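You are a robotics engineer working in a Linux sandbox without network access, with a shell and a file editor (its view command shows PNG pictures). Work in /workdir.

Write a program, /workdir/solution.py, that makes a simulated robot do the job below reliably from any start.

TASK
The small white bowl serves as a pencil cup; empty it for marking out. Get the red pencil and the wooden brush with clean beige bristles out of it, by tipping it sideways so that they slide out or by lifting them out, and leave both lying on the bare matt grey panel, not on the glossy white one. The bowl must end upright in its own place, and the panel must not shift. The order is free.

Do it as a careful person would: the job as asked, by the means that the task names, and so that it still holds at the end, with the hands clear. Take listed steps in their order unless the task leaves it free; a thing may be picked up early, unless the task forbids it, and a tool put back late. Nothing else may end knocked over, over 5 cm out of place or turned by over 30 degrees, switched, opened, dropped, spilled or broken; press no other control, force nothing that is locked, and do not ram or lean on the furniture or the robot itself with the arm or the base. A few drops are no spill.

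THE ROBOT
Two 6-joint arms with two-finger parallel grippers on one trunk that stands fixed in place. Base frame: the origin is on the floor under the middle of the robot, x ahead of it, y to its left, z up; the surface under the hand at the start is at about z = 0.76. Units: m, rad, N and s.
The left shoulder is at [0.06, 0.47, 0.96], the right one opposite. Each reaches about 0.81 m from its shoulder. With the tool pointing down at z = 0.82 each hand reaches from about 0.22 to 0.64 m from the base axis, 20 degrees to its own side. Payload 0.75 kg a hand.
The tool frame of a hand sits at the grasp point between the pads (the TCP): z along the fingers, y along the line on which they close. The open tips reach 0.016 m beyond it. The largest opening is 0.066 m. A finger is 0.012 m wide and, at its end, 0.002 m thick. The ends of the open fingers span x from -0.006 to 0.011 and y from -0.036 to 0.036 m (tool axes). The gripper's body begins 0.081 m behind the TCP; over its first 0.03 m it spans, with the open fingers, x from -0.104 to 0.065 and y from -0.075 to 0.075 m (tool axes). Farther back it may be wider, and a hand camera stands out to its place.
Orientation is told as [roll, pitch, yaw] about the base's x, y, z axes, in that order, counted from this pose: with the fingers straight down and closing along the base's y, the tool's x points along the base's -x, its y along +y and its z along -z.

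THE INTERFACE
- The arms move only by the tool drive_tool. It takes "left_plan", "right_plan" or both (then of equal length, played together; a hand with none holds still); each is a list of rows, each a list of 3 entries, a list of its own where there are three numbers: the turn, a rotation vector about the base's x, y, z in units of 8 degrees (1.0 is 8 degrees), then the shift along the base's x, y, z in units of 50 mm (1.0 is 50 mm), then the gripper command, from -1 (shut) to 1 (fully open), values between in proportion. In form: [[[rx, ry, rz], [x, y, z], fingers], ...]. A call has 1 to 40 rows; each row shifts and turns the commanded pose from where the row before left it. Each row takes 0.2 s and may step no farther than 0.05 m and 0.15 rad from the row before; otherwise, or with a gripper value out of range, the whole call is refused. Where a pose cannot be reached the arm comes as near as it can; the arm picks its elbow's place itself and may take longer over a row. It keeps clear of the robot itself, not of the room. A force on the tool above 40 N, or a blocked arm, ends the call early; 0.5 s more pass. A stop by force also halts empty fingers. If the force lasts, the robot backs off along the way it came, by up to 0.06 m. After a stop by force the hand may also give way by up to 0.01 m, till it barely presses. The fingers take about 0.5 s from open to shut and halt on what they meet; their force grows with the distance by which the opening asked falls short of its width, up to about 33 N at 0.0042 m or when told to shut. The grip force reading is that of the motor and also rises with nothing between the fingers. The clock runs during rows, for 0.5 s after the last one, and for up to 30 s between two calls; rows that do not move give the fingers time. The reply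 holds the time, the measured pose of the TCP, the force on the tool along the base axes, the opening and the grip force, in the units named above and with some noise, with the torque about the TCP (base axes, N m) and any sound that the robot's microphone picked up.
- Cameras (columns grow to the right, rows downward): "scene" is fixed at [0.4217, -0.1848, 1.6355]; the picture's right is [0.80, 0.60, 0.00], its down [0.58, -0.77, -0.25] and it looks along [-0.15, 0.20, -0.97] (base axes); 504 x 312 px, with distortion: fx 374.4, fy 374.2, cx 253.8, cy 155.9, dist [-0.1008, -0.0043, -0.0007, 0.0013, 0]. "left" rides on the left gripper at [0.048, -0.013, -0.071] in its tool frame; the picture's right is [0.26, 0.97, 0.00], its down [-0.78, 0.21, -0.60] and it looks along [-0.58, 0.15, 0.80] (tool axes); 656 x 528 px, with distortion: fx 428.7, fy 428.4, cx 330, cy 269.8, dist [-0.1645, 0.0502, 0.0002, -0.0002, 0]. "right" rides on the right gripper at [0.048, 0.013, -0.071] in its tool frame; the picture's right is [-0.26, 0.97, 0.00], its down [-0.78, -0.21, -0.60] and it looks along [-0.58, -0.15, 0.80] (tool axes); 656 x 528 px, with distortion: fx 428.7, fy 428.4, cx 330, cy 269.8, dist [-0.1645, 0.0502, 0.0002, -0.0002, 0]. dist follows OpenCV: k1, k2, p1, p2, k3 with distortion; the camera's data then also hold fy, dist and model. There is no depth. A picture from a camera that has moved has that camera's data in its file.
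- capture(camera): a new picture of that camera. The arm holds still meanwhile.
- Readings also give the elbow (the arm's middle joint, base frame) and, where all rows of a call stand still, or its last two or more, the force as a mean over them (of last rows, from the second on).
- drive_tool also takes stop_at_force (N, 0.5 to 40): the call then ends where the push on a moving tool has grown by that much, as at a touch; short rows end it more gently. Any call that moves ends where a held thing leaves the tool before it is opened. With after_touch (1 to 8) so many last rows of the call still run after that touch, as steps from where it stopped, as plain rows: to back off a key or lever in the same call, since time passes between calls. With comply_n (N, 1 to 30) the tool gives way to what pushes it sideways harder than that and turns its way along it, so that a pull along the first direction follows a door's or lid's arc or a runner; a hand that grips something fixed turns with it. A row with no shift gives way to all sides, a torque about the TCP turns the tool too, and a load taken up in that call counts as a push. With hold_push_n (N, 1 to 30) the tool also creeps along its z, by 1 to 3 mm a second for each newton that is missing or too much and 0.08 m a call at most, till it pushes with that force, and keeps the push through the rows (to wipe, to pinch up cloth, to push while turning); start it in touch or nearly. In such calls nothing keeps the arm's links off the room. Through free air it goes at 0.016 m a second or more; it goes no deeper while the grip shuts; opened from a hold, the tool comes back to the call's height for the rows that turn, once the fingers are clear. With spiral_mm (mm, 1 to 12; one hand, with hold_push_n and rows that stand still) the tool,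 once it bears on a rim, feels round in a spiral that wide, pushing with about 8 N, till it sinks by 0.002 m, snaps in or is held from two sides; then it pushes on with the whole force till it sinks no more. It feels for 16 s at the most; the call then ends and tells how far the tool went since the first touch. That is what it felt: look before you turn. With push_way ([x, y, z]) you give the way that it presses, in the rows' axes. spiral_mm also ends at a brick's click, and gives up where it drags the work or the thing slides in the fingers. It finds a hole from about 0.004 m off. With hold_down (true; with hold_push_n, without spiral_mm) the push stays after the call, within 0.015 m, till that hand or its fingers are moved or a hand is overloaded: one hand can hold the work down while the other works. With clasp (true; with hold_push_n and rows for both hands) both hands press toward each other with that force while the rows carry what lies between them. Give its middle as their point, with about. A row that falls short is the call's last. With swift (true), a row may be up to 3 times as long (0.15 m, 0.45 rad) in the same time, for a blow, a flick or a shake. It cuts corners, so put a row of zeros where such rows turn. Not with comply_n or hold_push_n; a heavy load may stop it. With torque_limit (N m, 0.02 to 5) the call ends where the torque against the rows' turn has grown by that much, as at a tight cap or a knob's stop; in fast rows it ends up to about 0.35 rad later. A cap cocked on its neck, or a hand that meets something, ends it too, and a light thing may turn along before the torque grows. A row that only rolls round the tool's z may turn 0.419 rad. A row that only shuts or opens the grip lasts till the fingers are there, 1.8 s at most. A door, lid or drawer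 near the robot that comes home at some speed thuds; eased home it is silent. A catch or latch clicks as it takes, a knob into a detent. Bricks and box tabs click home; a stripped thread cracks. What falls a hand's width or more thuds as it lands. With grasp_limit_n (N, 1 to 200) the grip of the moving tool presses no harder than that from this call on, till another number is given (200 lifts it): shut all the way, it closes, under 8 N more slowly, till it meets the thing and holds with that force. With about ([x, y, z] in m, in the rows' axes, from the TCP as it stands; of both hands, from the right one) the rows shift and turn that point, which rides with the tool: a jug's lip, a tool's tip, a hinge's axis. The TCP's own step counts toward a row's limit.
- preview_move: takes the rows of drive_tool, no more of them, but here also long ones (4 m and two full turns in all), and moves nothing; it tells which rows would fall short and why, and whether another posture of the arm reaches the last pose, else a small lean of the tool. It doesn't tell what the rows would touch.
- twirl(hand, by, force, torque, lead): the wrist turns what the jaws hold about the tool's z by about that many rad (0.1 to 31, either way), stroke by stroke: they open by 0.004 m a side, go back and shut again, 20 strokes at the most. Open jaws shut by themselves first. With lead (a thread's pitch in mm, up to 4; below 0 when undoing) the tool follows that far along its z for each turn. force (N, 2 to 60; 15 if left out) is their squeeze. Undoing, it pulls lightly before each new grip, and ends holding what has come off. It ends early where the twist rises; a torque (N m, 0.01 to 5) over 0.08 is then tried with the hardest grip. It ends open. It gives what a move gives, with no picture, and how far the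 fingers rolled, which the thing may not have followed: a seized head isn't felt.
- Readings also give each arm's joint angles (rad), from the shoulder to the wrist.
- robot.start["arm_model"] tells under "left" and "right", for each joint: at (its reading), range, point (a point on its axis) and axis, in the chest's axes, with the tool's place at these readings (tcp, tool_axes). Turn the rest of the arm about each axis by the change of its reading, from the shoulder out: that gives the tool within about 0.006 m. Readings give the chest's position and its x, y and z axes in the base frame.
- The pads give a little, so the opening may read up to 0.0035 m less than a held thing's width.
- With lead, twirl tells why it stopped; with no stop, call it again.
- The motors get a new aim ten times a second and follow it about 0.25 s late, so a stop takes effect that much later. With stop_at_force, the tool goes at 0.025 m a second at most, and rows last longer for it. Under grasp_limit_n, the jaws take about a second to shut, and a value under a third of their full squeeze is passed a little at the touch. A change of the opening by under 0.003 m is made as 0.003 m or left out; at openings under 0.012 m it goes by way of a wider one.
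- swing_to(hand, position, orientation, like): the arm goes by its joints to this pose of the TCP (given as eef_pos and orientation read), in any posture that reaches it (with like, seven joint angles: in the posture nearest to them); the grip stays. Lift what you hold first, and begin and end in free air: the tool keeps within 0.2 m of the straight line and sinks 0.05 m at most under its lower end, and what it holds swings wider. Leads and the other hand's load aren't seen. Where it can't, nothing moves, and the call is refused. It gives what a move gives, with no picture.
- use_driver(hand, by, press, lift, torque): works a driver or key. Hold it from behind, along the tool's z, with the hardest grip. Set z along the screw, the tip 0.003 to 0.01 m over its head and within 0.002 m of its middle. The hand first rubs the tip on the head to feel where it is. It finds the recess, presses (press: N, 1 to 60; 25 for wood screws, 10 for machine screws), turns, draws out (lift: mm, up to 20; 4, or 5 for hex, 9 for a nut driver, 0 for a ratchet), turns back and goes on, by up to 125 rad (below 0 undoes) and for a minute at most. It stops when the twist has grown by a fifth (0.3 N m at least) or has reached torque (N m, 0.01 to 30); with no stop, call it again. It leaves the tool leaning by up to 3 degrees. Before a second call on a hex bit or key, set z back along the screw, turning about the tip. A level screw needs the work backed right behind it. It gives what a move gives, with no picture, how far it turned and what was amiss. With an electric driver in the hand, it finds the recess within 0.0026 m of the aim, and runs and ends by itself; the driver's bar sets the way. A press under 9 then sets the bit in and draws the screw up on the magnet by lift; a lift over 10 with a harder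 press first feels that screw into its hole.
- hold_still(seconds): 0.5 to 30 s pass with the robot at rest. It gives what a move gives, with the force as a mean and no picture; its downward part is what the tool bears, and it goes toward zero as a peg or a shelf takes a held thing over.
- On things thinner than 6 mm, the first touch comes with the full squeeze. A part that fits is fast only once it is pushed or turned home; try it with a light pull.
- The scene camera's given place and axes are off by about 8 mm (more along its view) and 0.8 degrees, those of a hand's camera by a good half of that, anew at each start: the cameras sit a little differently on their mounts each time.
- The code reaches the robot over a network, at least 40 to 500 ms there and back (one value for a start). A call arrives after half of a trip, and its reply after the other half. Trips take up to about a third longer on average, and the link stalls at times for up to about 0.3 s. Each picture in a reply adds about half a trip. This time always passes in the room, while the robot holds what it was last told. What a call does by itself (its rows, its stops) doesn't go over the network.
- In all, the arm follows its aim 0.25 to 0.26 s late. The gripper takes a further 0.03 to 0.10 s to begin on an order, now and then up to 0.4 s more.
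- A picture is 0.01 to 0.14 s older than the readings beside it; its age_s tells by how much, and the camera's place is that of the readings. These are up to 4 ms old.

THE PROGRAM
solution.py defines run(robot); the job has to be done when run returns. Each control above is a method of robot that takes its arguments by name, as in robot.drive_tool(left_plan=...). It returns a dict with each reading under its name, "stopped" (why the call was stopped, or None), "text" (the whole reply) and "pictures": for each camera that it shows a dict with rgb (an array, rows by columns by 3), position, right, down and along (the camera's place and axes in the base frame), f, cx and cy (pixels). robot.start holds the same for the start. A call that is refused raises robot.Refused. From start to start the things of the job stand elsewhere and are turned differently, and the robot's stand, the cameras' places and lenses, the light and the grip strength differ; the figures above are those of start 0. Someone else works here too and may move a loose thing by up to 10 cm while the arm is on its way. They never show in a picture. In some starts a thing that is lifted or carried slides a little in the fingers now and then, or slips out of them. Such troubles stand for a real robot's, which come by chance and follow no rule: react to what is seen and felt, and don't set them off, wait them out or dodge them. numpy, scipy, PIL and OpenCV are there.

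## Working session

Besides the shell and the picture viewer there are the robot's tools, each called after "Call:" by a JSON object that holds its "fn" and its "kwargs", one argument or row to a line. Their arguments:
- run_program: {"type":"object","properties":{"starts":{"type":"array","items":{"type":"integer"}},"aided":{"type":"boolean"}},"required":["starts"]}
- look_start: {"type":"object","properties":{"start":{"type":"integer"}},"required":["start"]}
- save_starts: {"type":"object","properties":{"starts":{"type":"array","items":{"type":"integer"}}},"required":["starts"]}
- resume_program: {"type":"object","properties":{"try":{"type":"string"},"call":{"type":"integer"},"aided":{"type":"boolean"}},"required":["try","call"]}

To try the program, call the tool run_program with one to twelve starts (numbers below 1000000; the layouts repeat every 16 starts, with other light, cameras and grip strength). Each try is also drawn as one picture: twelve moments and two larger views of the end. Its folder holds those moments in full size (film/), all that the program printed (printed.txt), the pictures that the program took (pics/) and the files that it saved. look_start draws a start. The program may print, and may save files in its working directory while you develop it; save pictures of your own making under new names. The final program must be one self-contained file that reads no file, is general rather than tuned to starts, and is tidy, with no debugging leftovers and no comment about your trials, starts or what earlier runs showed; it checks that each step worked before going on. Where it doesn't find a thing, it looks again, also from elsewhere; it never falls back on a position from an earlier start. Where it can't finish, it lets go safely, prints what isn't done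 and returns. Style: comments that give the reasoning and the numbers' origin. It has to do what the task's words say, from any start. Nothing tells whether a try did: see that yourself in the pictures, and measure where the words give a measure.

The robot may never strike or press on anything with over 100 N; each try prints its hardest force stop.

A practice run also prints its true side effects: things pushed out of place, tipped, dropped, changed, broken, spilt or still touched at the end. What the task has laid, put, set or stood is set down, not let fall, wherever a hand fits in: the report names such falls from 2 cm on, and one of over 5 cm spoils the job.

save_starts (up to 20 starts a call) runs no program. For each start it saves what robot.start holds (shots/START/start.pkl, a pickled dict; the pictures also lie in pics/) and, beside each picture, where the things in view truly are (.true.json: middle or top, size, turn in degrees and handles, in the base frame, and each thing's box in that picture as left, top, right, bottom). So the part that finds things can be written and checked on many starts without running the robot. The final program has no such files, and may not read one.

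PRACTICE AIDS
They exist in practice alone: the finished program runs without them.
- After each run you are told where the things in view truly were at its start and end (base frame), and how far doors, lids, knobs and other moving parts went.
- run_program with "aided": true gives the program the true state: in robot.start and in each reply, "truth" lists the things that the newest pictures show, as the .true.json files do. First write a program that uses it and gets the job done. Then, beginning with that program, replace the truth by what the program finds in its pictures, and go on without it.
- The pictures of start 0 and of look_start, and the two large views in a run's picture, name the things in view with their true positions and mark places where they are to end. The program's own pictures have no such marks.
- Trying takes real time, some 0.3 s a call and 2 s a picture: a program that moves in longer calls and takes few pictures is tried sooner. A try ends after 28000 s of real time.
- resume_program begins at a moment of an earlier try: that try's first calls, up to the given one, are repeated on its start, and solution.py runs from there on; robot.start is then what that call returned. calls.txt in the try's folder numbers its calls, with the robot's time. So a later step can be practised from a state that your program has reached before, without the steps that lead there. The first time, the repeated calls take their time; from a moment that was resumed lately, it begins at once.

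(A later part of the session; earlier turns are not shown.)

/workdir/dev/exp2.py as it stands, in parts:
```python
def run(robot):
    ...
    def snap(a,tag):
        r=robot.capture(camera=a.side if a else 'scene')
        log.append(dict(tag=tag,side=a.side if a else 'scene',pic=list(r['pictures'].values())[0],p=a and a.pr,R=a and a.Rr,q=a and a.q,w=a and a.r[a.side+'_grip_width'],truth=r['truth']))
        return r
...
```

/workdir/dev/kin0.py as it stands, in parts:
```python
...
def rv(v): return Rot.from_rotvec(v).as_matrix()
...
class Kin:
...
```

Call:
{"fn": "run_program", "kwargs": {
  "starts": [0,3,5],
  "aided": true
}}

```text
start 0: the program ran to its end; ended at 73 s after 50 calls; force stops 0; side effects: none; picture: runs/004_start0/film.png
truly, at the start (base frame, m): pencil middle [0.435, 0.149, 0.81], turned -90.0 degrees; bare panel top [0.348, -0.121, 0.768], turned -72.0 degrees; paint brush middle [0.46, 0.149, 0.809], turned -93.0 degrees; bare panel middle [0.348, -0.121, 0.764], turned -70.0 degrees; small bowl middle [0.45, 0.11, 0.786], turned -90.0 degrees; painted board middle [0.655, -0.064, 0.764], turned -91.0 degrees; unpainted slat middle [0.58, 0.35, 0.764], turned -89.0 degrees; pink-and-green slat middle [0.682, -0.038, 0.772], turned -90.0 degrees; red-streaked slat middle [0.682, -0.072, 0.772], turned -92.0 degrees; blue-dabbed slat middle [0.681, -0.105, 0.772], turned -91.0 degrees; red-blotched slat middle [0.682, -0.009, 0.772], turned -88.0 degrees; red-tipped slat middle [0.677, -0.132, 0.772], turned -92.0 degrees
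truly, at the end (base frame, m): pencil middle [0.435, 0.149, 0.81], turned -90.0 degrees; bare panel top [0.348, -0.121, 0.768], turned -72.0 degrees; paint brush middle [0.46, 0.149, 0.809], turned -93.0 degrees; bare panel middle [0.348, -0.121, 0.764], turned -70.0 degrees; small bowl middle [0.45, 0.11, 0.786], turned -90.0 degrees; veined round pebble middle [0.491, -0.54, 0.767], turned 66.0 degrees; chipped pebble middle [0.506, -0.54, 0.768], turned 111.0 degrees; round pebble middle [0.5, -0.556, 0.769], turned -29.0 degrees; small veined angular pebble middle [0.515, -0.53, 0.767], turned 22.0 degrees; glue brush middle [0.54, -0.413, 0.764], turned 38.0 degrees; speckled round pebble middle [0.5, -0.573, 0.767], turned -142.0 degrees; large angular pebble middle [0.529, -0.541, 0.771], turned -136.0 degrees; small veined round pebble middle [0.499, -0.587, 0.767], turned -80.0 degrees; veined angular pebble middle [0.519, -0.564, 0.767], turned 40.0 degrees; speckled long pebble middle [0.512, -0.579, 0.766], turned 34.0 degrees; speckled round pebble middle [0.5, -0.605, 0.767], turned 147.0 degrees

start 3: the program crashed; ended at 5 s after 3 calls; force stops 0; side effects: none; picture: runs/004_start3/film.png
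truly, at the start (base frame, m): pencil middle [0.435, 0.049, 0.81], turned -90.0 degrees; bare panel top [0.321, -0.201, 0.768], turned -102.0 degrees; paint brush middle [0.46, 0.049, 0.809], turned -93.0 degrees; small bowl middle [0.45, 0.01, 0.786], turned -90.0 degrees; bare panel middle [0.321, -0.201, 0.764], turned -100.0 degrees; unpainted slat middle [0.58, 0.25, 0.764], turned -89.0 degrees; unpainted slat middle [0.586, 0.298, 0.764], turned -90.0 degrees; unpainted slat middle [0.58, 0.346, 0.764], turned -87.0 degrees; unpainted slat middle [0.586, 0.394, 0.764], turned -90.0 degrees; unpainted slat middle [0.58, 0.442, 0.764], turned -91.0 degrees; painted board middle [0.655, -0.164, 0.764], turned -91.0 degrees; lid middle [0.78, 0.15, 0.806], turned -90.0 degrees; red-tipped slat middle [0.677, -0.232, 0.772], turned -92.0 degrees; paper sheet middle [0.65, -0.35, 0.76], its own corners [[0.502, -0.245, 0.76], [0.502, -0.455, 0.761], [0.798, -0.455, 0.761], [0.799, -0.245, 0.76]], 100% lying open; blue-dabbed slat middle [0.681, -0.205, 0.772], turned -91.0 degrees; glued panel middle [0.657, -0.343, 0.764], turned -88.0 degrees
truly, at the end (base frame, m): pencil middle [0.435, 0.049, 0.81], turned -90.0 degrees; bare panel top [0.321, -0.201, 0.768], turned -102.0 degrees; paint brush middle [0.46, 0.049, 0.809], turned -93.0 degrees; bare panel middle [0.321, -0.201, 0.764], turned -100.0 degrees; glue brush middle [0.54, -0.513, 0.764], turned 38.0 degrees; unpainted slat middle [0.58, 0.442, 0.764], turned -91.0 degrees; unpainted slat middle [0.586, 0.394, 0.764], turned -90.0 degrees; unpainted slat middle [0.58, 0.346, 0.764], turned -87.0 degrees; round pebble middle [0.5, -0.656, 0.769], turned -29.0 degrees; unpainted slat middle [0.586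, 0.298, 0.764], turned -90.0 degrees; large angular pebble middle [0.529, -0.641, 0.771], turned -136.0 degrees; long pebble middle [0.552, -0.63, 0.767], turned 14.0 degrees; unpainted slat middle [0.58, 0.25, 0.764], turned -89.0 degrees; angular pebble middle [0.547, -0.65, 0.768], turned 112.0 degrees; speckled chipped pebble middle [0.563, -0.643, 0.768], turned 171.0 degrees; long pebble middle [0.58, -0.638, 0.767], turned 101.0 degrees
Traceback (most recent call last):
  File "solution.py", line 61, in run
    P=np.array([t['top'] for t in thing(r,'bare panel') if 'top' in t][0]); B=np.array(thing(r,'small bowl')[0]['centre'])
                                                                                       ~~~~~~~~~~~~~~~~~~~~~^^^
IndexError: list index out of range

start 5: the program ran to its end; ended at 59 s after 50 calls; force stops 0; side effects: none; picture: runs/004_start5/film.png
truly, at the start (base frame, m): pencil middle [0.485, 0.199, 0.81], turned -90.0 degrees; bare panel top [0.419, -0.128, 0.768], turned -111.0 degrees; paint brush middle [0.51, 0.199, 0.809], turned -93.0 degrees; bare panel middle [0.419, -0.128, 0.764], turned -109.0 degrees; small bowl middle [0.5, 0.16, 0.786], turned -90.0 degrees; glue brush middle [0.59, -0.363, 0.764], turned 38.0 degrees; paper sheet middle [0.7, -0.2, 0.76], its own corners [[0.552, -0.095, 0.76], [0.552, -0.305, 0.761], [0.848, -0.305, 0.761], [0.849, -0.095, 0.76]], 100% lying open; glued panel middle [0.707, -0.193, 0.764], turned -88.0 degrees; red-tipped slat middle [0.727, -0.082, 0.772], turned -92.0 degrees; painted board middle [0.705, -0.014, 0.764], turned -91.0 degrees; unpainted slat middle [0.63, 0.4, 0.764], turned -89.0 degrees; blue-dabbed slat middle [0.731,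 -0.055, 0.772], turned -91.0 degrees; red-streaked slat middle [0.732, -0.022, 0.772], turned -92.0 degrees; pink-and-green slat middle [0.732, 0.012, 0.772], turned -90.0 degrees; unpainted slat middle [0.636, 0.448, 0.764], turned -90.0 degrees; red-blotched slat middle [0.732, 0.041, 0.772], turned -88.0 degrees
truly, at the end (base frame, m): pencil middle [0.485, 0.199, 0.81], turned -90.0 degrees; bare panel top [0.419, -0.128, 0.768], turned -111.0 degrees; paint brush middle [0.51, 0.199, 0.809], turned -93.0 degrees; bare panel middle [0.419, -0.128, 0.764], turned -109.0 degrees; small bowl middle [0.5, 0.16, 0.786], turned -90.0 degrees; round pebble middle [0.55, -0.506, 0.769], turned -29.0 degrees; chipped pebble middle [0.556, -0.49, 0.768], turned 111.0 degrees; speckled round pebble middle [0.55, -0.523, 0.767], turned -142.0 degrees; small veined angular pebble middle [0.565, -0.48, 0.767], turned 22.0 degrees; painted board middle [0.705, -0.014, 0.764], turned -91.0 degrees; small veined round pebble middle [0.549, -0.537, 0.767], turned -80.0 degrees; veined angular pebble middle [0.569, -0.514, 0.767], turned 40.0 degrees; speckled round pebble middle [0.55, -0.555, 0.767], turned 147.0 degrees; large angular pebble middle [0.579, -0.491, 0.771], turned -136.0 degrees; speckled long pebble middle [0.562, -0.529, 0.766], turned 34.0 degrees; round pebble middle [0.545, -0.574, 0.77], turned 125.0 degrees
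```

```bash
cd /workdir; ls runs/004_start3/pics; python3 -c "
import pickle,numpy as np,cv2,glob
log,_=pickle.load(open('runs/004_start0/exp2.pkl','rb'))
ims=[]
for e in log[1:]:
    im=cv2.resize(e['pic']['rgb'][:,:,::-1],(328,264),interpolation=cv2.INTER_AREA)
    cv2.putText(im,e['tag'],(5,15),0,0.5,(0,255,255),1); ims.append(im)
ims.append(cv2.resize(cv2.imread(sorted(glob.glob('runs/004_start3/pics/*scene.png'))[-1]),(328,264)))
ims.append(cv2.resize(log[0]['pic']['rgb'][:,:,::-1],(328,264)))
while len(ims)%5: ims.append(ims[0]*0)
cv2.imwrite('view/a.png',np.vstack([np.hstack(ims[i:i+5]) for i in range(0,len(ims),5)]))
"
```

```text
000_left.json
000_left.png
000_right.json
000_right.png
000_scene.json
000_scene.png
003_scene.json
003_scene.png
```

View /workdir/view/a.png

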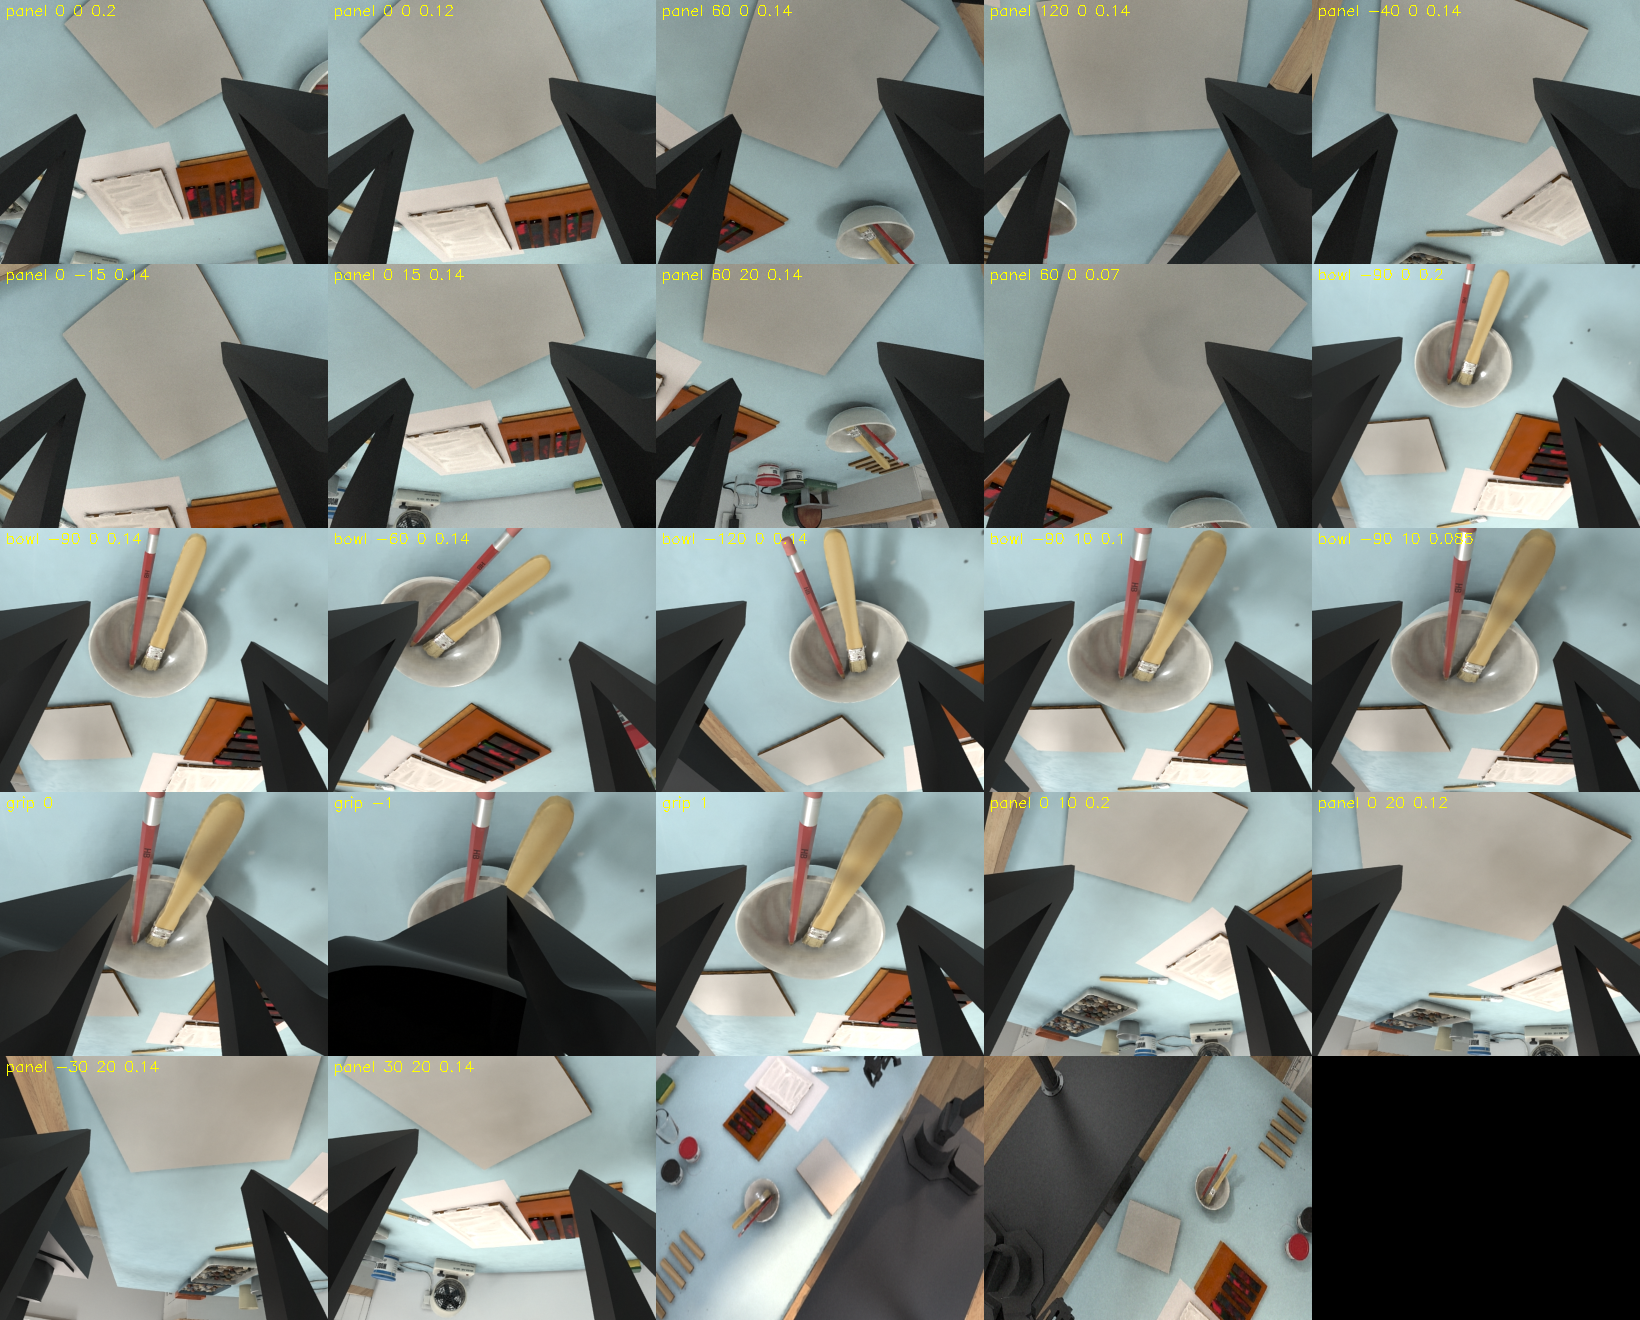

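```bash
cd /workdir; python3 -c "
import pickle,numpy as np,cv2,glob
log,_=pickle.load(open('runs/004_start0/exp2.pkl','rb'))
log5,_=pickle.load(open('runs/004_start5/exp2.pkl','rb'))
f=lambda l,i:l[i]['pic']['rgb'][:,:,::-1]
cv2.imwrite('view/a.png',np.vstack([np.hstack([f(log,14),f(log,16)]),np.hstack([f(log5,11),f(log5,19)])]))
"
```

```text
(no output)
```

View /workdir/view/a.png

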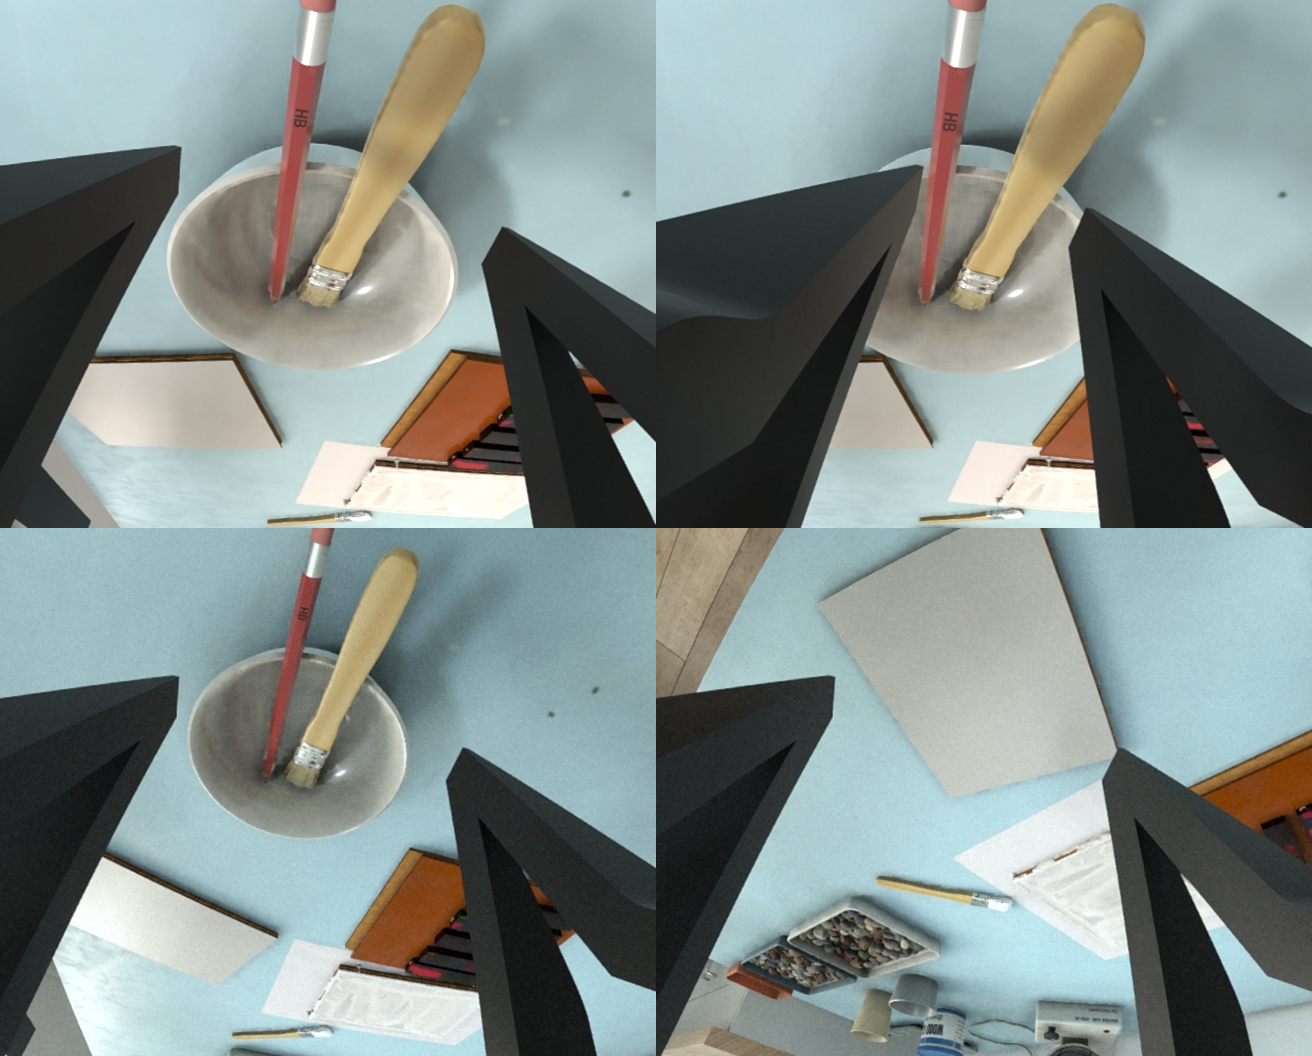

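```bash
cd /workdir; cat > dev/an2.py <<'EOF'
import sys; sys.path.insert(0,'dev')
from kin0 import *
from scipy.optimize import least_squares
from scipy import ndimage as ndi
np.set_printoptions(precision=1,suppress=True,linewidth=200)
def Kmat(p): return np.array([[p['f'],0,p['cx']],[0,p['fy'],p['cy']],[0,0,1.]])
def camR(p): return Rot.from_matrix(np.array([p['right'],p['down'],p['along']]).T).as_matrix()
def proj(p,X,C=None,R=None):
    C=p['position'] if C is None else C; R=camR(p) if R is None else R
    return cv2.projectPoints(((np.atleast_2d(X)-C)@R).astype(float),np.zeros(3),np.zeros(3),Kmat(p),np.array(p['dist'],float))[0][:,0]
def rays(p,uv):
    n=cv2.undistortPointsIter(np.array(uv,float).reshape(-1,1,2),Kmat(p),np.array(p['dist'],float),None,None,(3,30,1e-9))[:,0]
    return np.c_[n,np.ones(len(n))]
def tips(p):
    g=cv2.GaussianBlur(p['rgb'].astype(np.float32),(0,0),0.8).max(2)
    out=[]
    for (x0,x1,d) in ((120,260,(0.7,-0.7)),(400,560,(-0.1,-1))):
        m=g[100:300,x0:x1]<0.55*np.percentile(g[100:300,x0:x1],80)
        m=ndi.binary_opening(m,iterations=1)
        lab,n=ndi.label(m); k=np.argmax(np.bincount(lab.ravel())[1:])+1
        y,x=np.nonzero(lab==k); i=np.argmax(x*d[0]+y*d[1]); out.append((x[i]+x0,y[i]+100))
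    return np.array(out)
def panel_edges(p,seed):
    im=cv2.GaussianBlur(p['rgb'].astype(np.float32),(0,0),1.0)+1
    ch=np.log(im[...,0]/im[...,2]); v=im.mean(2)
    s=tuple(int(a) for a in np.clip(seed,5,[650,520])[::-1])
    c0=ch[s]; cm=np.percentile(ch[v>90],10)
    m=(ch>(c0+cm)/2)&(ch<c0+0.15)&(v>0.62*v[s])
    m=ndi.binary_opening(m,iterations=2); lab,n=ndi.label(m); m=ndi.binary_fill_holes(lab==lab[s])
    c=max(cv2.findContours(m.astype(np.uint8),cv2.RETR_EXTERNAL,cv2.CHAIN_APPROX_NONE)[0],key=len)[:,0]
    dark=ndi.binary_dilation(ndi.binary_opening(v<0.55*v[s],iterations=4),iterations=8)
    k=(c[:,0]>2)&(c[:,0]<653)&(c[:,1]>2)&(c[:,1]<525)&~dark[c[:,1],c[:,0]]
    return c[k]
if __name__=='__main__':
  for run in sys.argv[1:]:
    log,start=pickle.load(open(run+'/exp2.pkl','rb'))
    T=[t for t in log[0]['truth'] if t['name']=='bare panel' and 'top' in t][0]
    P=np.array(T['top']); A=rv([0,0,np.radians(T['yaw'])])[:2,:2]; half=np.array([0.07,0.09])
    for side in ('right','left'):
        es=[e for e in log if e['side']==side and e['tag'].startswith('panel')]
        tp=np.median([tips(e['pic']) for e in es],axis=0); e=es[0]; p=e['pic']
        Rm=e['R'].T@camR(p); Cm=e['R'].T@(p['position']-e['p'])
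        X=np.array([[0.006,-0.033,0.016],[0.006,0.033,0.016]])
        d=least_squares(lambda d:(proj(p,X,Cm+d,Rm)-tp).ravel(),np.zeros(3)); 
        print(run,side,'tips',tp.ravel(),'mount',Cm*1e3,'d',d.x*1e3,'res',d.fun)
        Cm=Cm+d.x
        for e in es:
            p=e['pic']; pts=panel_edges(p,proj(p,P)[0]); r=rays(p,pts)
            def res(x):
                Rt=rv(x[3:])@e['R']; C=e['p']+x[:3]+Rt@Cm; D=r@(Rt@Rm).T
                t=(0.768-C[2])/D[:,2]; Y=((C+D*t[:,None])[:,:2]-P[:2])@A
                return (np.abs(Y)-half).max(1)/t*428
            x=np.zeros(6)
            for sc in (30,5,1):
                s=least_squares(lambda x:np.r_[res(x),x[:3]/0.02,x[3:]/0.1],x,loss='soft_l1' if sc>2 else 'cauchy',f_scale=sc); x=s.x
            print(f"  {e['tag']:20s} dp",x[:3]*1e3,'drot',np.degrees(x[3:]),'tool',np.degrees(e['R'].T@x[3:]),'res',np.median(abs(res(x))).round(2),len(pts),'q',np.round(e['q'],2).tolist())
EOF
python3 dev/an2.py runs/004_start0 runs/004_start5
```

```text
runs/004_start0 right tips [152. 228. 444. 156.] mount [ 46.7  13.1 -71. ] d [-3.8  5.8  5. ] res [ 0.1  0.3 -0.1 -0.2]
  panel 0 0 0.2        dp [  1.6  -0.4 -16.8] drot [ 1.2 -2.2 -0.3] tool [-1.2 -2.2  0.3] res 0.39 537 q [0.93, 0.27, 1.5, 0.01, 1.36, 0.93]
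  panel 0 0 0.12       dp [  1.2   0.9 -12.2] drot [ 0.8 -1.9  0. ] tool [-0.8 -1.9 -0. ] res 0.37 646 q [0.93, 0.35, 1.65, 0.01, 1.13, 0.93]
  panel 60 0 0.14      dp [ -0.5   4.2 -11.9] drot [ 0.1 -2.  -0.2] tool [ 1.7 -1.1  0.3] res 0.39 697 q [0.87, 0.34, 1.66, 0.02, 1.18, -0.19]
  panel 120 0 0.14     dp [ -0.2   3.8 -12.3] drot [ 0.  -1.2 -0.1] tool [1.1 0.6 0.2] res 0.3 688 q [0.82, 0.38, 1.55, 0.01, 1.24, -1.28]
  panel -40 0 0.14     dp [  2.1   1.9 -11.6] drot [ 0.1 -1.4 -0.4] tool [-1.  -1.   0.4] res 0.29 786 q [0.95, 0.39, 1.53, -0.01, 1.21, 1.65]
  panel 0 -15 0.14     dp [  0.5   0.4 -13.9] drot [ 0.6 -2.1 -0.3] tool [-0.6 -2.1  0.1] res 0.34 738 q [0.84, 0.44, 1.47, 0.2, 1.4, 0.8]
  panel 0 15 0.14      dp [  4.4   5.9 -10.3] drot [-0.3 -1.4 -0.1] tool [ 0.3 -1.4  0. ] res 0.28 582 q [1.03, 0.29, 1.75, -0.26, 1.0, 1.16]
  panel 60 20 0.14     dp [  1.4   5.2 -11.5] drot [ 0.  -1.8 -0.2] tool [ 1.5 -0.9 -0.3] res 0.28 616 q [0.83, 0.16, 1.95, 0.14, 0.72, -0.32]
  panel 60 0 0.07      dp [-0.5  5.3 -9.3] drot [ 0.  -1.9  0. ] tool [ 1.7 -1.  -0. ] res 0.37 749 q [0.86, 0.41, 1.75, 0.03, 0.98, -0.21]
runs/004_start0 left tips [180. 148. 502. 227.] mount [ 48.1 -12.9 -70.3] d [-8.2 -0.3 11. ] res [-0.   0.   0.  -0.1]
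  panel 0 10 0.2       dp [  3.8  -7.4 -14.2] drot [ 0.8 -1.7 -3.2] tool [-1.3  0.   3.5] res 0.27 613 q [1.11, 0.89, 0.47, 0.02, 1.61, -0.01]
  panel 0 20 0.12      dp [ 0.8 -8.7 -7.6] drot [ 0.3 -2.4 -4.5] tool [-0.8 -0.7  5. ] res 0.34 588 q [1.11, 0.75, 1.11, 0.02, 0.98, -0.02]
  panel -30 20 0.14    dp [  0.6  -7.4 -11.8] drot [ 0.5 -2.4 -4.1] tool [-0.8  0.8  4.6] res 0.32 747 q [1.04, 0.75, 1.0, 0.23, 1.14, -0.66]
  panel 30 20 0.14     dp [ -0.6 -12.5  -7.4] drot [ 1.7 -2.6 -3.5] tool [-1.5 -1.1  4.2] res 0.32 584 q [1.18, 0.72, 1.03, -0.2, 1.1, 0.64]
runs/004_start5 right tips [197. 201. 483. 128.] mount [ 48.   12.3 -71.3] d [-6.2 -3.8 -1.1] res [-0.4 -1.3  0.3  1.2]
  panel 0 0 0.2        dp [  1.3  -1.7 -15.4] drot [ 1.5  3.  -0.7] tool [-1.5  3.   0.7] res 0.29 682 q [0.8, 0.4, 1.31, 0.0, 1.42, 0.8]
  panel 0 0 0.12       dp [  1.8  -3.1 -10.5] drot [ 1.5  2.8 -1.3] tool [-1.5  2.8  1.4] res 0.29 688 q [0.8, 0.47, 1.45, 0.0, 1.2, 0.8]
  panel 60 0 0.14      dp [-1.3  0.8 -7.7] drot [ 1.3  2.7 -1.5] tool [-3.1  0.2  1.4] res 0.26 713 q [0.74, 0.47, 1.45, 0.02, 1.25, -0.32]
  panel 120 0 0.14     dp [-0.8 -0.8 -8.8] drot [ 1.8  3.5 -0.9] tool [-2.1 -3.3  0.8] res 0.36 643 q [0.7, 0.53, 1.3, 0.02, 1.35, -1.4]
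  panel -40 0 0.14     dp [ -1.6  -5.  -10.3] drot [ 1.6  2.3 -0.9] tool [0.2 2.8 0.9] res 0.3 606 q [0.83, 0.54, 1.32, -0.01, 1.3, 1.52]
  panel 0 -15 0.14     dp [-0.3 -0.5 -7.5] drot [ 2.1  2.6 -0.8] tool [-2.2  2.6  0.3] res 0.4 1070 q [0.74, 0.59, 1.21, 0.18, 1.52, 0.72]
  panel 0 15 0.14      dp [  2.   -6.1 -12.1] drot [ 0.5  2.6 -1.8] tool [-0.   2.6  1.8] res 0.29 621 q [0.88, 0.4, 1.59, -0.22, 1.02, 0.98]
  panel 60 20 0.14     dp [ 1.6 -1.6 -8.2] drot [ 1.8  2.1 -1.6] tool [-2.1 -0.5  2.4] res 0.29 612 q [0.69, 0.3, 1.76, 0.19, 0.79, -0.48]
  panel 60 0 0.07      dp [-0.5 -0.4 -5.3] drot [ 1.2  2.6 -2.1] tool [-2.8  0.2  2.1] res 0.29 784 q [0.73, 0.52, 1.55, 0.03, 1.06, -0.34]
runs/004_start5 left tips [176.  148.  442.5 160. ] mount [ 48.  -12.7 -69.6] d [ -2.7   6.3 -16.1] res [  5.3 -24.3  -7.   25.8]
  panel 0 10 0.2       dp [  0.9  -6.7 -27.6] drot [-2.6  2.5 -1.4] tool [ 3.7 -0.9  0.8] res 0.28 670 q [1.02, 0.92, 0.43, 0.02, 1.63, -0.01]
  panel 0 20 0.12      dp [  5.4  -7.9 -19.6] drot [-2.8  2.8 -0.1] tool [ 3.7 -1.  -1. ] res 0.3 555 q [1.02, 0.75, 1.1, 0.01, 0.98, -0.01]
  panel -30 20 0.14    dp [  0.6 -10.3 -19.3] drot [-2.9  2.7 -0.2] tool [ 2.7 -2.9 -0.6] res 0.31 487 q [0.96, 0.75, 1.0, 0.23, 1.13, -0.66]
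  panel 30 20 0.14     dp [ 10.7  -6.9 -24.6] drot [-2.5  3.  -0.3] tool [ 3.5  1.4 -0.9] res 0.33 410 q [1.09, 0.74, 1.02, -0.2, 1.1, 0.64]
```

```bash
cd /workdir; cat > dev/an3.py <<'EOF'
import sys; sys.path.insert(0,'dev')
from an2 import *
for run in sys.argv[1:]:
    log,start=pickle.load(open(run+'/exp2.pkl','rb'))
    T=[t for t in log[0]['truth'] if t['name']=='bare panel' and 'top' in t][0]
    P=np.array(T['top'])
    for side in ('right','left'):
        K=Kin(start,side)
        es=[e for e in log if e['side']==side and e['tag'].startswith('panel')]
        tp=np.median([tips(e['pic']) for e in es],axis=0); e=es[0]; p=e['pic']
        if '5' in run[-2:] and side=='left': tp=np.array([[178,148],[464,220.]])
        Rm=e['R'].T@camR(p); Cm=e['R'].T@(p['position']-e['p'])
        X=np.array([[0.006,-0.033,0.016],[0.006,0.033,0.016]])
        d=least_squares(lambda d:(proj(p,X,Cm+d,Rm)-tp).ravel(),np.zeros(3)); 
        Cm=Cm+d.x
        RS=[rays(e['pic'],panel_edges(e['pic'],proj(e['pic'],P)[0]))[::4] for e in es]
        def one(e,r,x,g):
            A=rv([0,0,np.radians(T['yaw'])+g[2]])[:2,:2]
            Rt=rv(x[3:])@e['R']; C=e['p']+x[:3]+Rt@Cm; D=r@(Rt@Rm).T
            t=(0.768-C[2])/D[:,2]; Y=((C+D*t[:,None])[:,:2]-P[:2])@A
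            return (np.abs(Y)-g[:2]).max(1)/t*428
        def res(z):
            g=z[:3]; xs=z[3:].reshape(-1,6); m=xs.mean(0)
            return np.concatenate([one(e,r,x,g) for e,r,x in zip(es,RS,xs)]+[((xs-m)/[.002,.002,.002,.01,.01,.01]).ravel(),m/[.02,.02,.02,.1,.1,.1],[g[2]/0.0001]] + ([(g[:2]-[.0745,.0955])/1e-5] if side=='left' else []))
        z=np.r_[0.0745,0.0955,0,np.zeros(6*len(es))]
        for sc in (30,5,1):
            z=least_squares(res,z,loss='soft_l1',f_scale=sc,x_scale=0.01).x
        print(run,side,'size',z[:2]*2e3,'d',d.x*1e3)
        for e,r,x in zip(es,RS,z[3:].reshape(-1,6)):
            print(f"  {e['tag']:20s} dp",x[:3]*1e3,'drot',np.degrees(x[3:]),'res',np.median(abs(one(e,r,x,z[:3]))).round(2))
EOF
python3 dev/an3.py runs/004_start0 runs/004_start5
```

```text
runs/004_start0 right size [144.8 184.9] d [-3.8  5.8  5. ]
  panel 0 0 0.2        dp [ 1.5  3.5 -8.6] drot [ 0.3 -1.7 -0.5] res 0.24
  panel 0 0 0.12       dp [ 0.5  4.1 -6.6] drot [-0.1 -1.5 -0.3] res 0.25
  panel 60 0 0.14      dp [-0.6  2.8 -5.8] drot [ 0.  -1.5 -0.2] res 0.23
  panel 120 0 0.14     dp [ 0.   2.4 -6.9] drot [ 0.  -1.3 -0.2] res 0.29
  panel -40 0 0.14     dp [ 0.3  5.1 -6.2] drot [-0.4 -1.6 -0.3] res 0.29
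  panel 0 -15 0.14     dp [ 0.6  2.7 -7.5] drot [-0.  -1.6 -0.5] res 0.21
  panel 0 15 0.14      dp [ 0.5  5.8 -4.2] drot [-0.1 -1.5 -0. ] res 0.28
  panel 60 20 0.14     dp [-1.   3.  -5.7] drot [ 0.  -1.7 -0.2] res 0.27
  panel 60 0 0.07      dp [-0.9  3.4 -5.1] drot [ 0.2 -1.4  0.2] res 0.26
runs/004_start0 left size [149. 191.] d [-8.2 -0.3 11. ]
  panel 0 10 0.2       dp [ 0.1 -1.  -0. ] drot [ 0.5 -1.8 -3.2] res 0.27
  panel 0 20 0.12      dp [-2.6 -2.6  0.4] drot [ 0.2 -2.3 -4.5] res 0.34
  panel -30 20 0.14    dp [-1.3 -0.9 -1.9] drot [ 0.5 -2.4 -4.1] res 0.25
  panel 30 20 0.14     dp [-2.2 -3.3  1.9] drot [ 0.3 -2.  -4.4] res 0.29
runs/004_start5 right size [145.6 186. ] d [-6.2 -3.8 -1.1]
  panel 0 0 0.2        dp [-2.4 -2.  -4.9] drot [ 1.6  2.9 -0.6] res 0.3
  panel 0 0 0.12       dp [-1.3 -3.  -2.8] drot [ 1.5  2.9 -1.3] res 0.25
  panel 60 0 0.14      dp [-2.7 -3.3 -1.1] drot [ 2.   2.8 -1.3] res 0.24
  panel 120 0 0.14     dp [-2.1 -4.7 -1.5] drot [ 2.3  2.7 -1. ] res 0.15
  panel -40 0 0.14     dp [ 0.1 -3.4 -2.1] drot [ 1.7  3.4 -1.3] res 0.28
  panel 0 -15 0.14     dp [-0.8 -1.5  0.8] drot [ 2.5  3.  -0.8] res 0.27
  panel 0 15 0.14      dp [-1.8 -5.8 -4.9] drot [ 0.5  2.6 -1.7] res 0.29
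  panel 60 20 0.14     dp [ 0.  -4.3 -2.3] drot [ 1.9  2.1 -1.6] res 0.29
  panel 60 0 0.07      dp [-2.  -3.7 -0.5] drot [ 1.7  2.6 -2. ] res 0.28
runs/004_start5 left size [149. 191.] d [-2.9  2.5 -0.4]
  panel 0 10 0.2       dp [-0.1  6.6  3.3] drot [-2.5  2.8 -1.5] res 0.2
  panel 0 20 0.12      dp [1.7 7.2 3.6] drot [-2.8  2.7 -0.1] res 0.26
  panel -30 20 0.14    dp [2.2 5.5 5.4] drot [-3.   2.7 -0.2] res 0.28
  panel 30 20 0.14     dp [1.6 7.3 1. ] drot [-2.5  2.9 -0.4] res 0.35
```

Call:
{"fn": "save_starts", "kwargs": {
  "starts": [16,17,18,19,20,21,22,23,24,25,26,27,28,29,30,31,32,33,34,35]
}}

```text
shots/16: start.pkl, pics/000_scene.true.json, pics/000_right.true.json, pics/000_left.true.json
shots/17: start.pkl, pics/000_scene.true.json, pics/000_right.true.json, pics/000_left.true.json
shots/18: start.pkl, pics/000_scene.true.json, pics/000_right.true.json, pics/000_left.true.json
shots/19: start.pkl, pics/000_scene.true.json, pics/000_right.true.json, pics/000_left.true.json
shots/20: start.pkl, pics/000_scene.true.json, pics/000_right.true.json, pics/000_left.true.json
shots/21: start.pkl, pics/000_scene.true.json, pics/000_right.true.json, pics/000_left.true.json
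shots/22: start.pkl, pics/000_scene.true.json, pics/000_right.true.json, pics/000_left.true.json
shots/23: start.pkl, pics/000_scene.true.json, pics/000_right.true.json, pics/000_left.true.json
shots/24: start.pkl, pics/000_scene.true.json, pics/000_right.true.json, pics/000_left.true.json
shots/25: start.pkl, pics/000_scene.true.json, pics/000_right.true.json, pics/000_left.true.json
shots/26: start.pkl, pics/000_scene.true.json, pics/000_right.true.json, pics/000_left.true.json
shots/27: start.pkl, pics/000_scene.true.json, pics/000_right.true.json, pics/000_left.true.json
shots/28: start.pkl, pics/000_scene.true.json, pics/000_right.true.json, pics/000_left.true.json
shots/29: start.pkl, pics/000_scene.true.json, pics/000_right.true.json, pics/000_left.true.json
shots/30: start.pkl, pics/000_scene.true.json, pics/000_right.true.json, pics/000_left.true.json
shots/31: start.pkl, pics/000_scene.true.json, pics/000_right.true.json, pics/000_left.true.json
shots/32: start.pkl, pics/000_scene.true.json, pics/000_right.true.json, pics/000_left.true.json
shots/33: start.pkl, pics/000_scene.true.json, pics/000_right.true.json, pics/000_left.true.json
shots/34: start.pkl, pics/000_scene.true.json, pics/000_right.true.json, pics/000_left.true.json
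shots/35: start.pkl, pics/000_scene.true.json, pics/000_right.true.json, pics/000_left.true.json
```

Call:
{"fn": "save_starts", "kwargs": {
  "starts": [36,37,38,39,40,41,42,43,44,45,46,47,48,49,50,51,52,53,54,55]
}}

```text
shots/36: start.pkl, pics/000_scene.true.json, pics/000_right.true.json, pics/000_left.true.json
shots/37: start.pkl, pics/000_scene.true.json, pics/000_right.true.json, pics/000_left.true.json
shots/38: start.pkl, pics/000_scene.true.json, pics/000_right.true.json, pics/000_left.true.json
shots/39: start.pkl, pics/000_scene.true.json, pics/000_right.true.json, pics/000_left.true.json
shots/40: start.pkl, pics/000_scene.true.json, pics/000_right.true.json, pics/000_left.true.json
shots/41: start.pkl, pics/000_scene.true.json, pics/000_right.true.json, pics/000_left.true.json
shots/42: start.pkl, pics/000_scene.true.json, pics/000_right.true.json, pics/000_left.true.json
shots/43: start.pkl, pics/000_scene.true.json, pics/000_right.true.json, pics/000_left.true.json
shots/44: start.pkl, pics/000_scene.true.json, pics/000_right.true.json, pics/000_left.true.json
shots/45: start.pkl, pics/000_scene.true.json, pics/000_right.true.json, pics/000_left.true.json
shots/46: start.pkl, pics/000_scene.true.json, pics/000_right.true.json, pics/000_left.true.json
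shots/47: start.pkl, pics/000_scene.true.json, pics/000_right.true.json, pics/000_left.true.json
shots/48: start.pkl, pics/000_scene.true.json, pics/000_right.true.json, pics/000_left.true.json
shots/49: start.pkl, pics/000_scene.true.json, pics/000_right.true.json, pics/000_left.true.json
shots/50: start.pkl, pics/000_scene.true.json, pics/000_right.true.json, pics/000_left.true.json
shots/51: start.pkl, pics/000_scene.true.json, pics/000_right.true.json, pics/000_left.true.json
shots/52: start.pkl, pics/000_scene.true.json, pics/000_right.true.json, pics/000_left.true.json
shots/53: start.pkl, pics/000_scene.true.json, pics/000_right.true.json, pics/000_left.true.json
shots/54: start.pkl, pics/000_scene.true.json, pics/000_right.true.json, pics/000_left.true.json
shots/55: start.pkl, pics/000_scene.true.json, pics/000_right.true.json, pics/000_left.true.json
```

```bash
cd /workdir; cat > dev/an4.py <<'EOF'
import sys,json; sys.path.insert(0,'dev')
from an2 import *
def truth(s):
    seen={}
    for c in ['scene','left','right']:
        for t in json.load(open(f'shots/{s}/pics/000_{c}.true.json'))['things']:
            if 'top' in t and t['name']=='bare panel': seen['top']=t
            elif 'centre' in t and 'size' in t: seen[t['name']]=t
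    return seen
if __name__=='__main__':
    ims=[]
    for s in range(16,56):
        d=pickle.load(open(f'shots/{s}/start.pkl','rb')); T=truth(s); p=d['pictures']['scene']
        if s<34: print(s,T['top']['top'],T['top']['yaw'],T['small bowl']['centre'],p['position'],p['f'],d['left_eef_pos'])
        xs,ys=np.meshgrid(np.arange(0.75,0.15,-0.003),np.arange(0.33,-0.42,-0.003),indexing='ij')
        uv=proj(p,np.stack([xs,ys,0*xs+0.768],-1).reshape(-1,3)).reshape(xs.shape+(2,)).astype(np.float32)
        im=cv2.remap(p['rgb'],uv,None,cv2.INTER_LINEAR)[:,:,::-1].copy(); cv2.putText(im,str(s),(3,15),0,0.5,(0,255,255),1); ims.append(im)
    cv2.imwrite('view/a.png',np.vstack([np.hstack(ims[i:i+7]) for i in range(0,35,7)]))
EOF
python3 dev/an4.py
```

```text
16 [0.348, -0.121, 0.768] -72.0 [0.45, 0.11, 0.786] [ 0.4 -0.2  1.6] 390.7 [0.3202, 0.1518, 1.0224]
17 [0.393, -0.197, 0.768] 155.0 [0.45, 0.01, 0.786] [ 0.5 -0.1  1.6] 392.0 [0.4055, 0.1007, 0.9639]
18 [0.465, -0.208, 0.768] -109.0 [0.5, 0.01, 0.786] [0.5 0.1 1.7] 384.2 [0.3307, 0.1263, 0.9868]
19 [0.321, -0.201, 0.768] -102.0 [0.45, 0.01, 0.786] [0.2 0.  1.6] 392.0 [0.3329, 0.1198, 0.9994]
20 [0.437, -0.152, 0.768] -147.0 [0.5, 0.16, 0.786] [0.6 0.2 1.7] 326.2 [0.4502, 0.2719, 0.9994]
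21 [0.419, -0.128, 0.768] -112.0 [0.5, 0.16, 0.786] [0.3 0.2 1.7] 392.0 [0.3663, 0.203, 1.042]
22 [0.362, -0.15, 0.768] -98.0 [0.45, 0.06, 0.786] [ 0.1 -0.1  1.6] 380.7 [0.3309, 0.1266, 1.0432]
23 [0.321, -0.14, 0.768] 166.0 [0.45, 0.06, 0.786] [0.1 0.  1.6] 392.0 [0.3855, 0.1603, 0.9421]
24 [0.352, -0.099, 0.768] 150.0 [0.45, 0.11, 0.786] [ 0.1 -0.2  2. ] 392.0 [0.3678, 0.1989, 1.0421]
25 [0.353, -0.082, 0.768] -1.0 [0.45, 0.11, 0.786] [0.2 0.2 1.7] 392.0 [0.4877, 0.3295, 0.9644]
26 [0.429, -0.172, 0.768] -158.0 [0.45, 0.06, 0.786] [0.5 0.2 1.6] 373.4 [0.3658, 0.2021, 1.0431]
27 [0.418, -0.232, 0.768] -72.0 [0.45, 0.01, 0.786] [ 0.4 -0.1  1.7] 384.8 [0.3913, 0.1479, 0.9694]
28 [0.389, -0.119, 0.768] -6.0 [0.45, 0.06, 0.786] [0.6 0.1 1.6] 377.6 [0.3277, 0.1351, 0.9971]
29 [0.393, -0.167, 0.768] 72.0 [0.45, 0.01, 0.786] [0.6 0.  2. ] 392.0 [0.3371, 0.1085, 0.9983]
30 [0.412, -0.176, 0.768] 10.0 [0.45, 0.01, 0.786] [0.4 0.  1.7] 392.0 [0.3855, 0.1616, 0.9463]
31 [0.415, -0.138, 0.768] 33.0 [0.45, 0.11, 0.786] [ 0.6 -0.1  1.6] 361.8 [0.3689, 0.1968, 0.9829]
32 [0.348, -0.121, 0.768] -72.0 [0.45, 0.11, 0.786] [ 0.1 -0.   1.7] 337.6 [0.3701, 0.2742, 1.0181]
33 [0.393, -0.197, 0.768] 155.0 [0.45, 0.01, 0.786] [ 0.6 -0.1  1.6] 374.1 [0.3386, 0.1033, 1.0351]
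```

View /workdir/view/a.png

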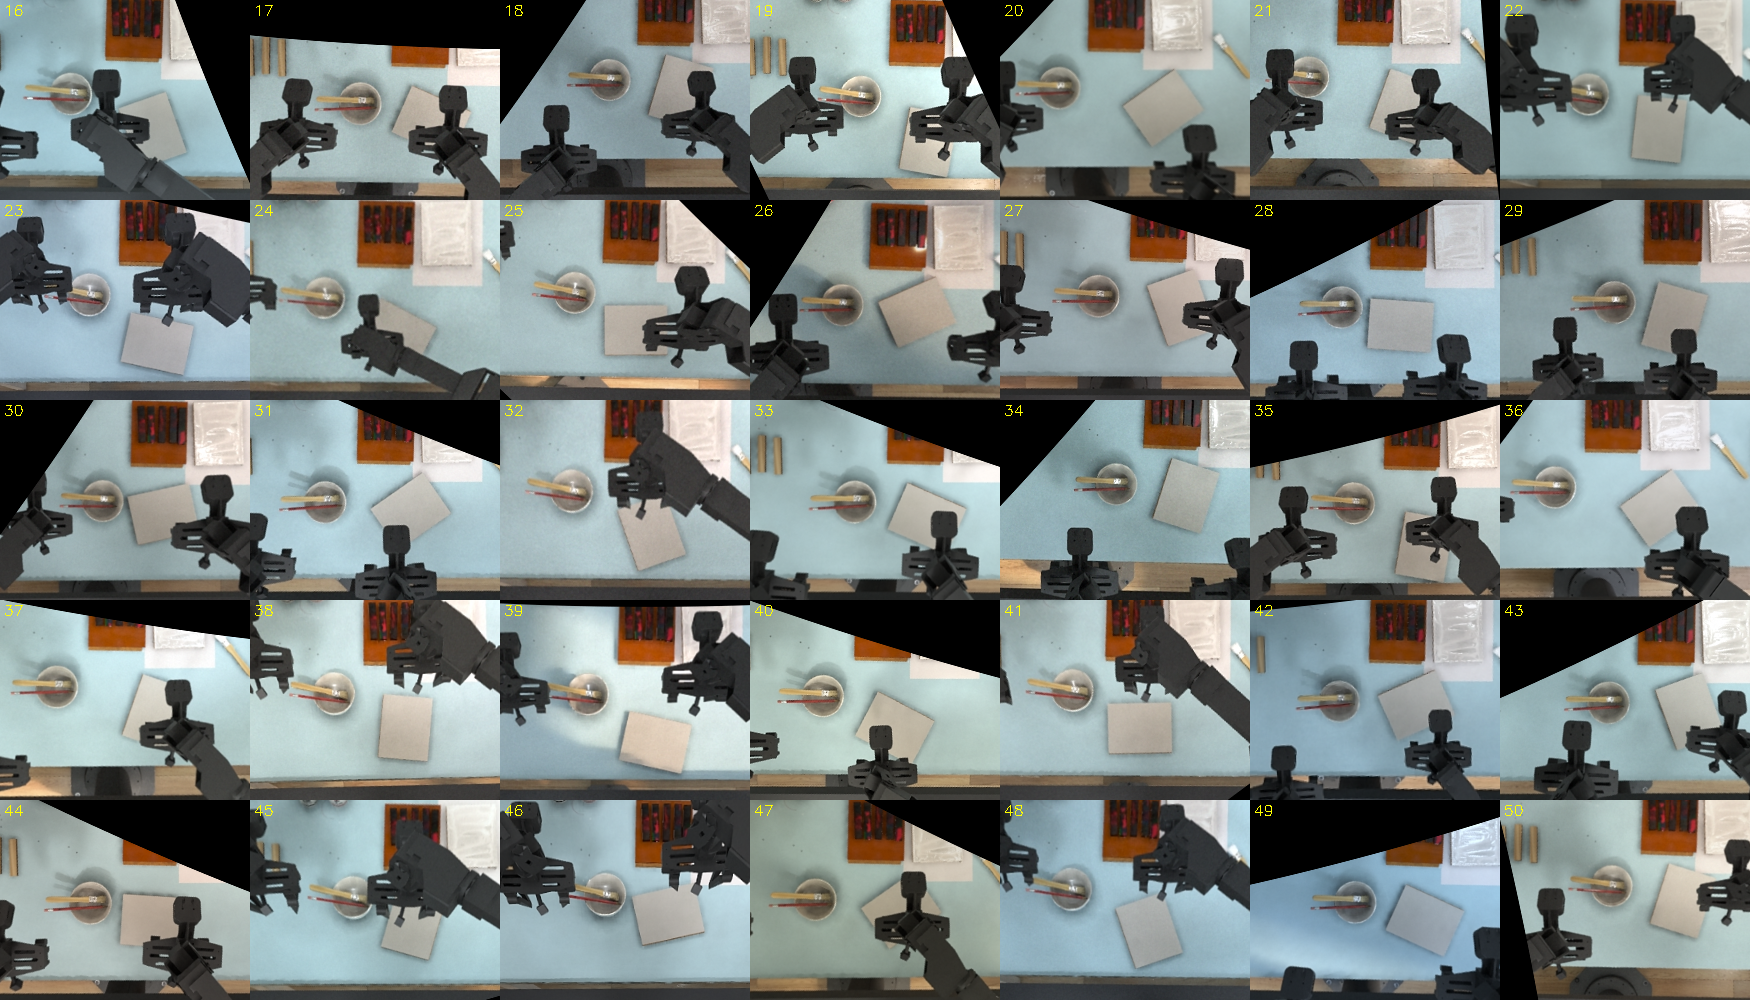

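```bash
cd /workdir; cat > dev/an5.py <<'EOF'
import sys,json; sys.path.insert(0,'dev')
from an4 import *
def feats(p):
    L=np.log(cv2.GaussianBlur(p['rgb'].astype(np.float32),(0,0),0.8)+6)
    r=L[...,0]-L[...,1]; y=L[...,1]-L[...,2]; v=L[...,1]
    ok=(v>np.log(60)); t=np.percentile(r[ok],30); m=ok&(r<t)
    ref=[np.median(a[m]) for a in (r,y,v)]
    return r-ref[0],y-ref[1],v-ref[2],ref
if __name__=='__main__':
  rows=[]
  for s in (20,24,26,29,47,49,39,3):
    d=pickle.load(open(f'shots/{s}/start.pkl','rb')); T=truth(s); p=d['pictures']['scene']
    r,y,v,ref=feats(p); B=T['small bowl']['centre']
    xs,ys=np.meshgrid(B[0]+np.arange(0.1,-0.1,-0.001),B[1]+np.arange(0.15,-0.25,-0.001),indexing='ij')
    uv=proj(p,np.stack([xs,ys,0*xs+0.8],-1).reshape(-1,3)).reshape(xs.shape+(2,)).astype(np.float32)
    w=lambda a:cv2.remap(a,uv,None,cv2.INTER_LINEAR)
    cm=lambda a,hi:cv2.applyColorMap(np.clip((w(a)+0.1*hi)/hi/1.1*255,0,255).astype(np.uint8),cv2.COLORMAP_TURBO)
    rows.append(np.hstack([w(p['rgb'])[:,:,::-1],cm(r,0.8),cm(y,0.5),cm(r-y,0.8)])); print(s,np.round(ref,2).tolist())
  cv2.imwrite('view/a.png',np.vstack(rows))
EOF
python3 dev/an5.py
```

```text
20 [-0.12999999523162842, 0.0, 5.21999979019165]
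24 [-0.12999999523162842, -0.0, 5.260000228881836]
26 [-0.11999999731779099, -0.019999999552965164, 5.0]
29 [-0.11999999731779099, -0.019999999552965164, 5.119999885559082]
47 [-0.10000000149011612, 0.07999999821186066, 5.099999904632568]
49 [-0.23000000417232513, -0.12999999523162842, 5.179999828338623]
39 [-0.14000000059604645, -0.03999999910593033, 5.170000076293945]
3 [-0.11999999731779099, -0.05000000074505806, 5.269999980926514]
```

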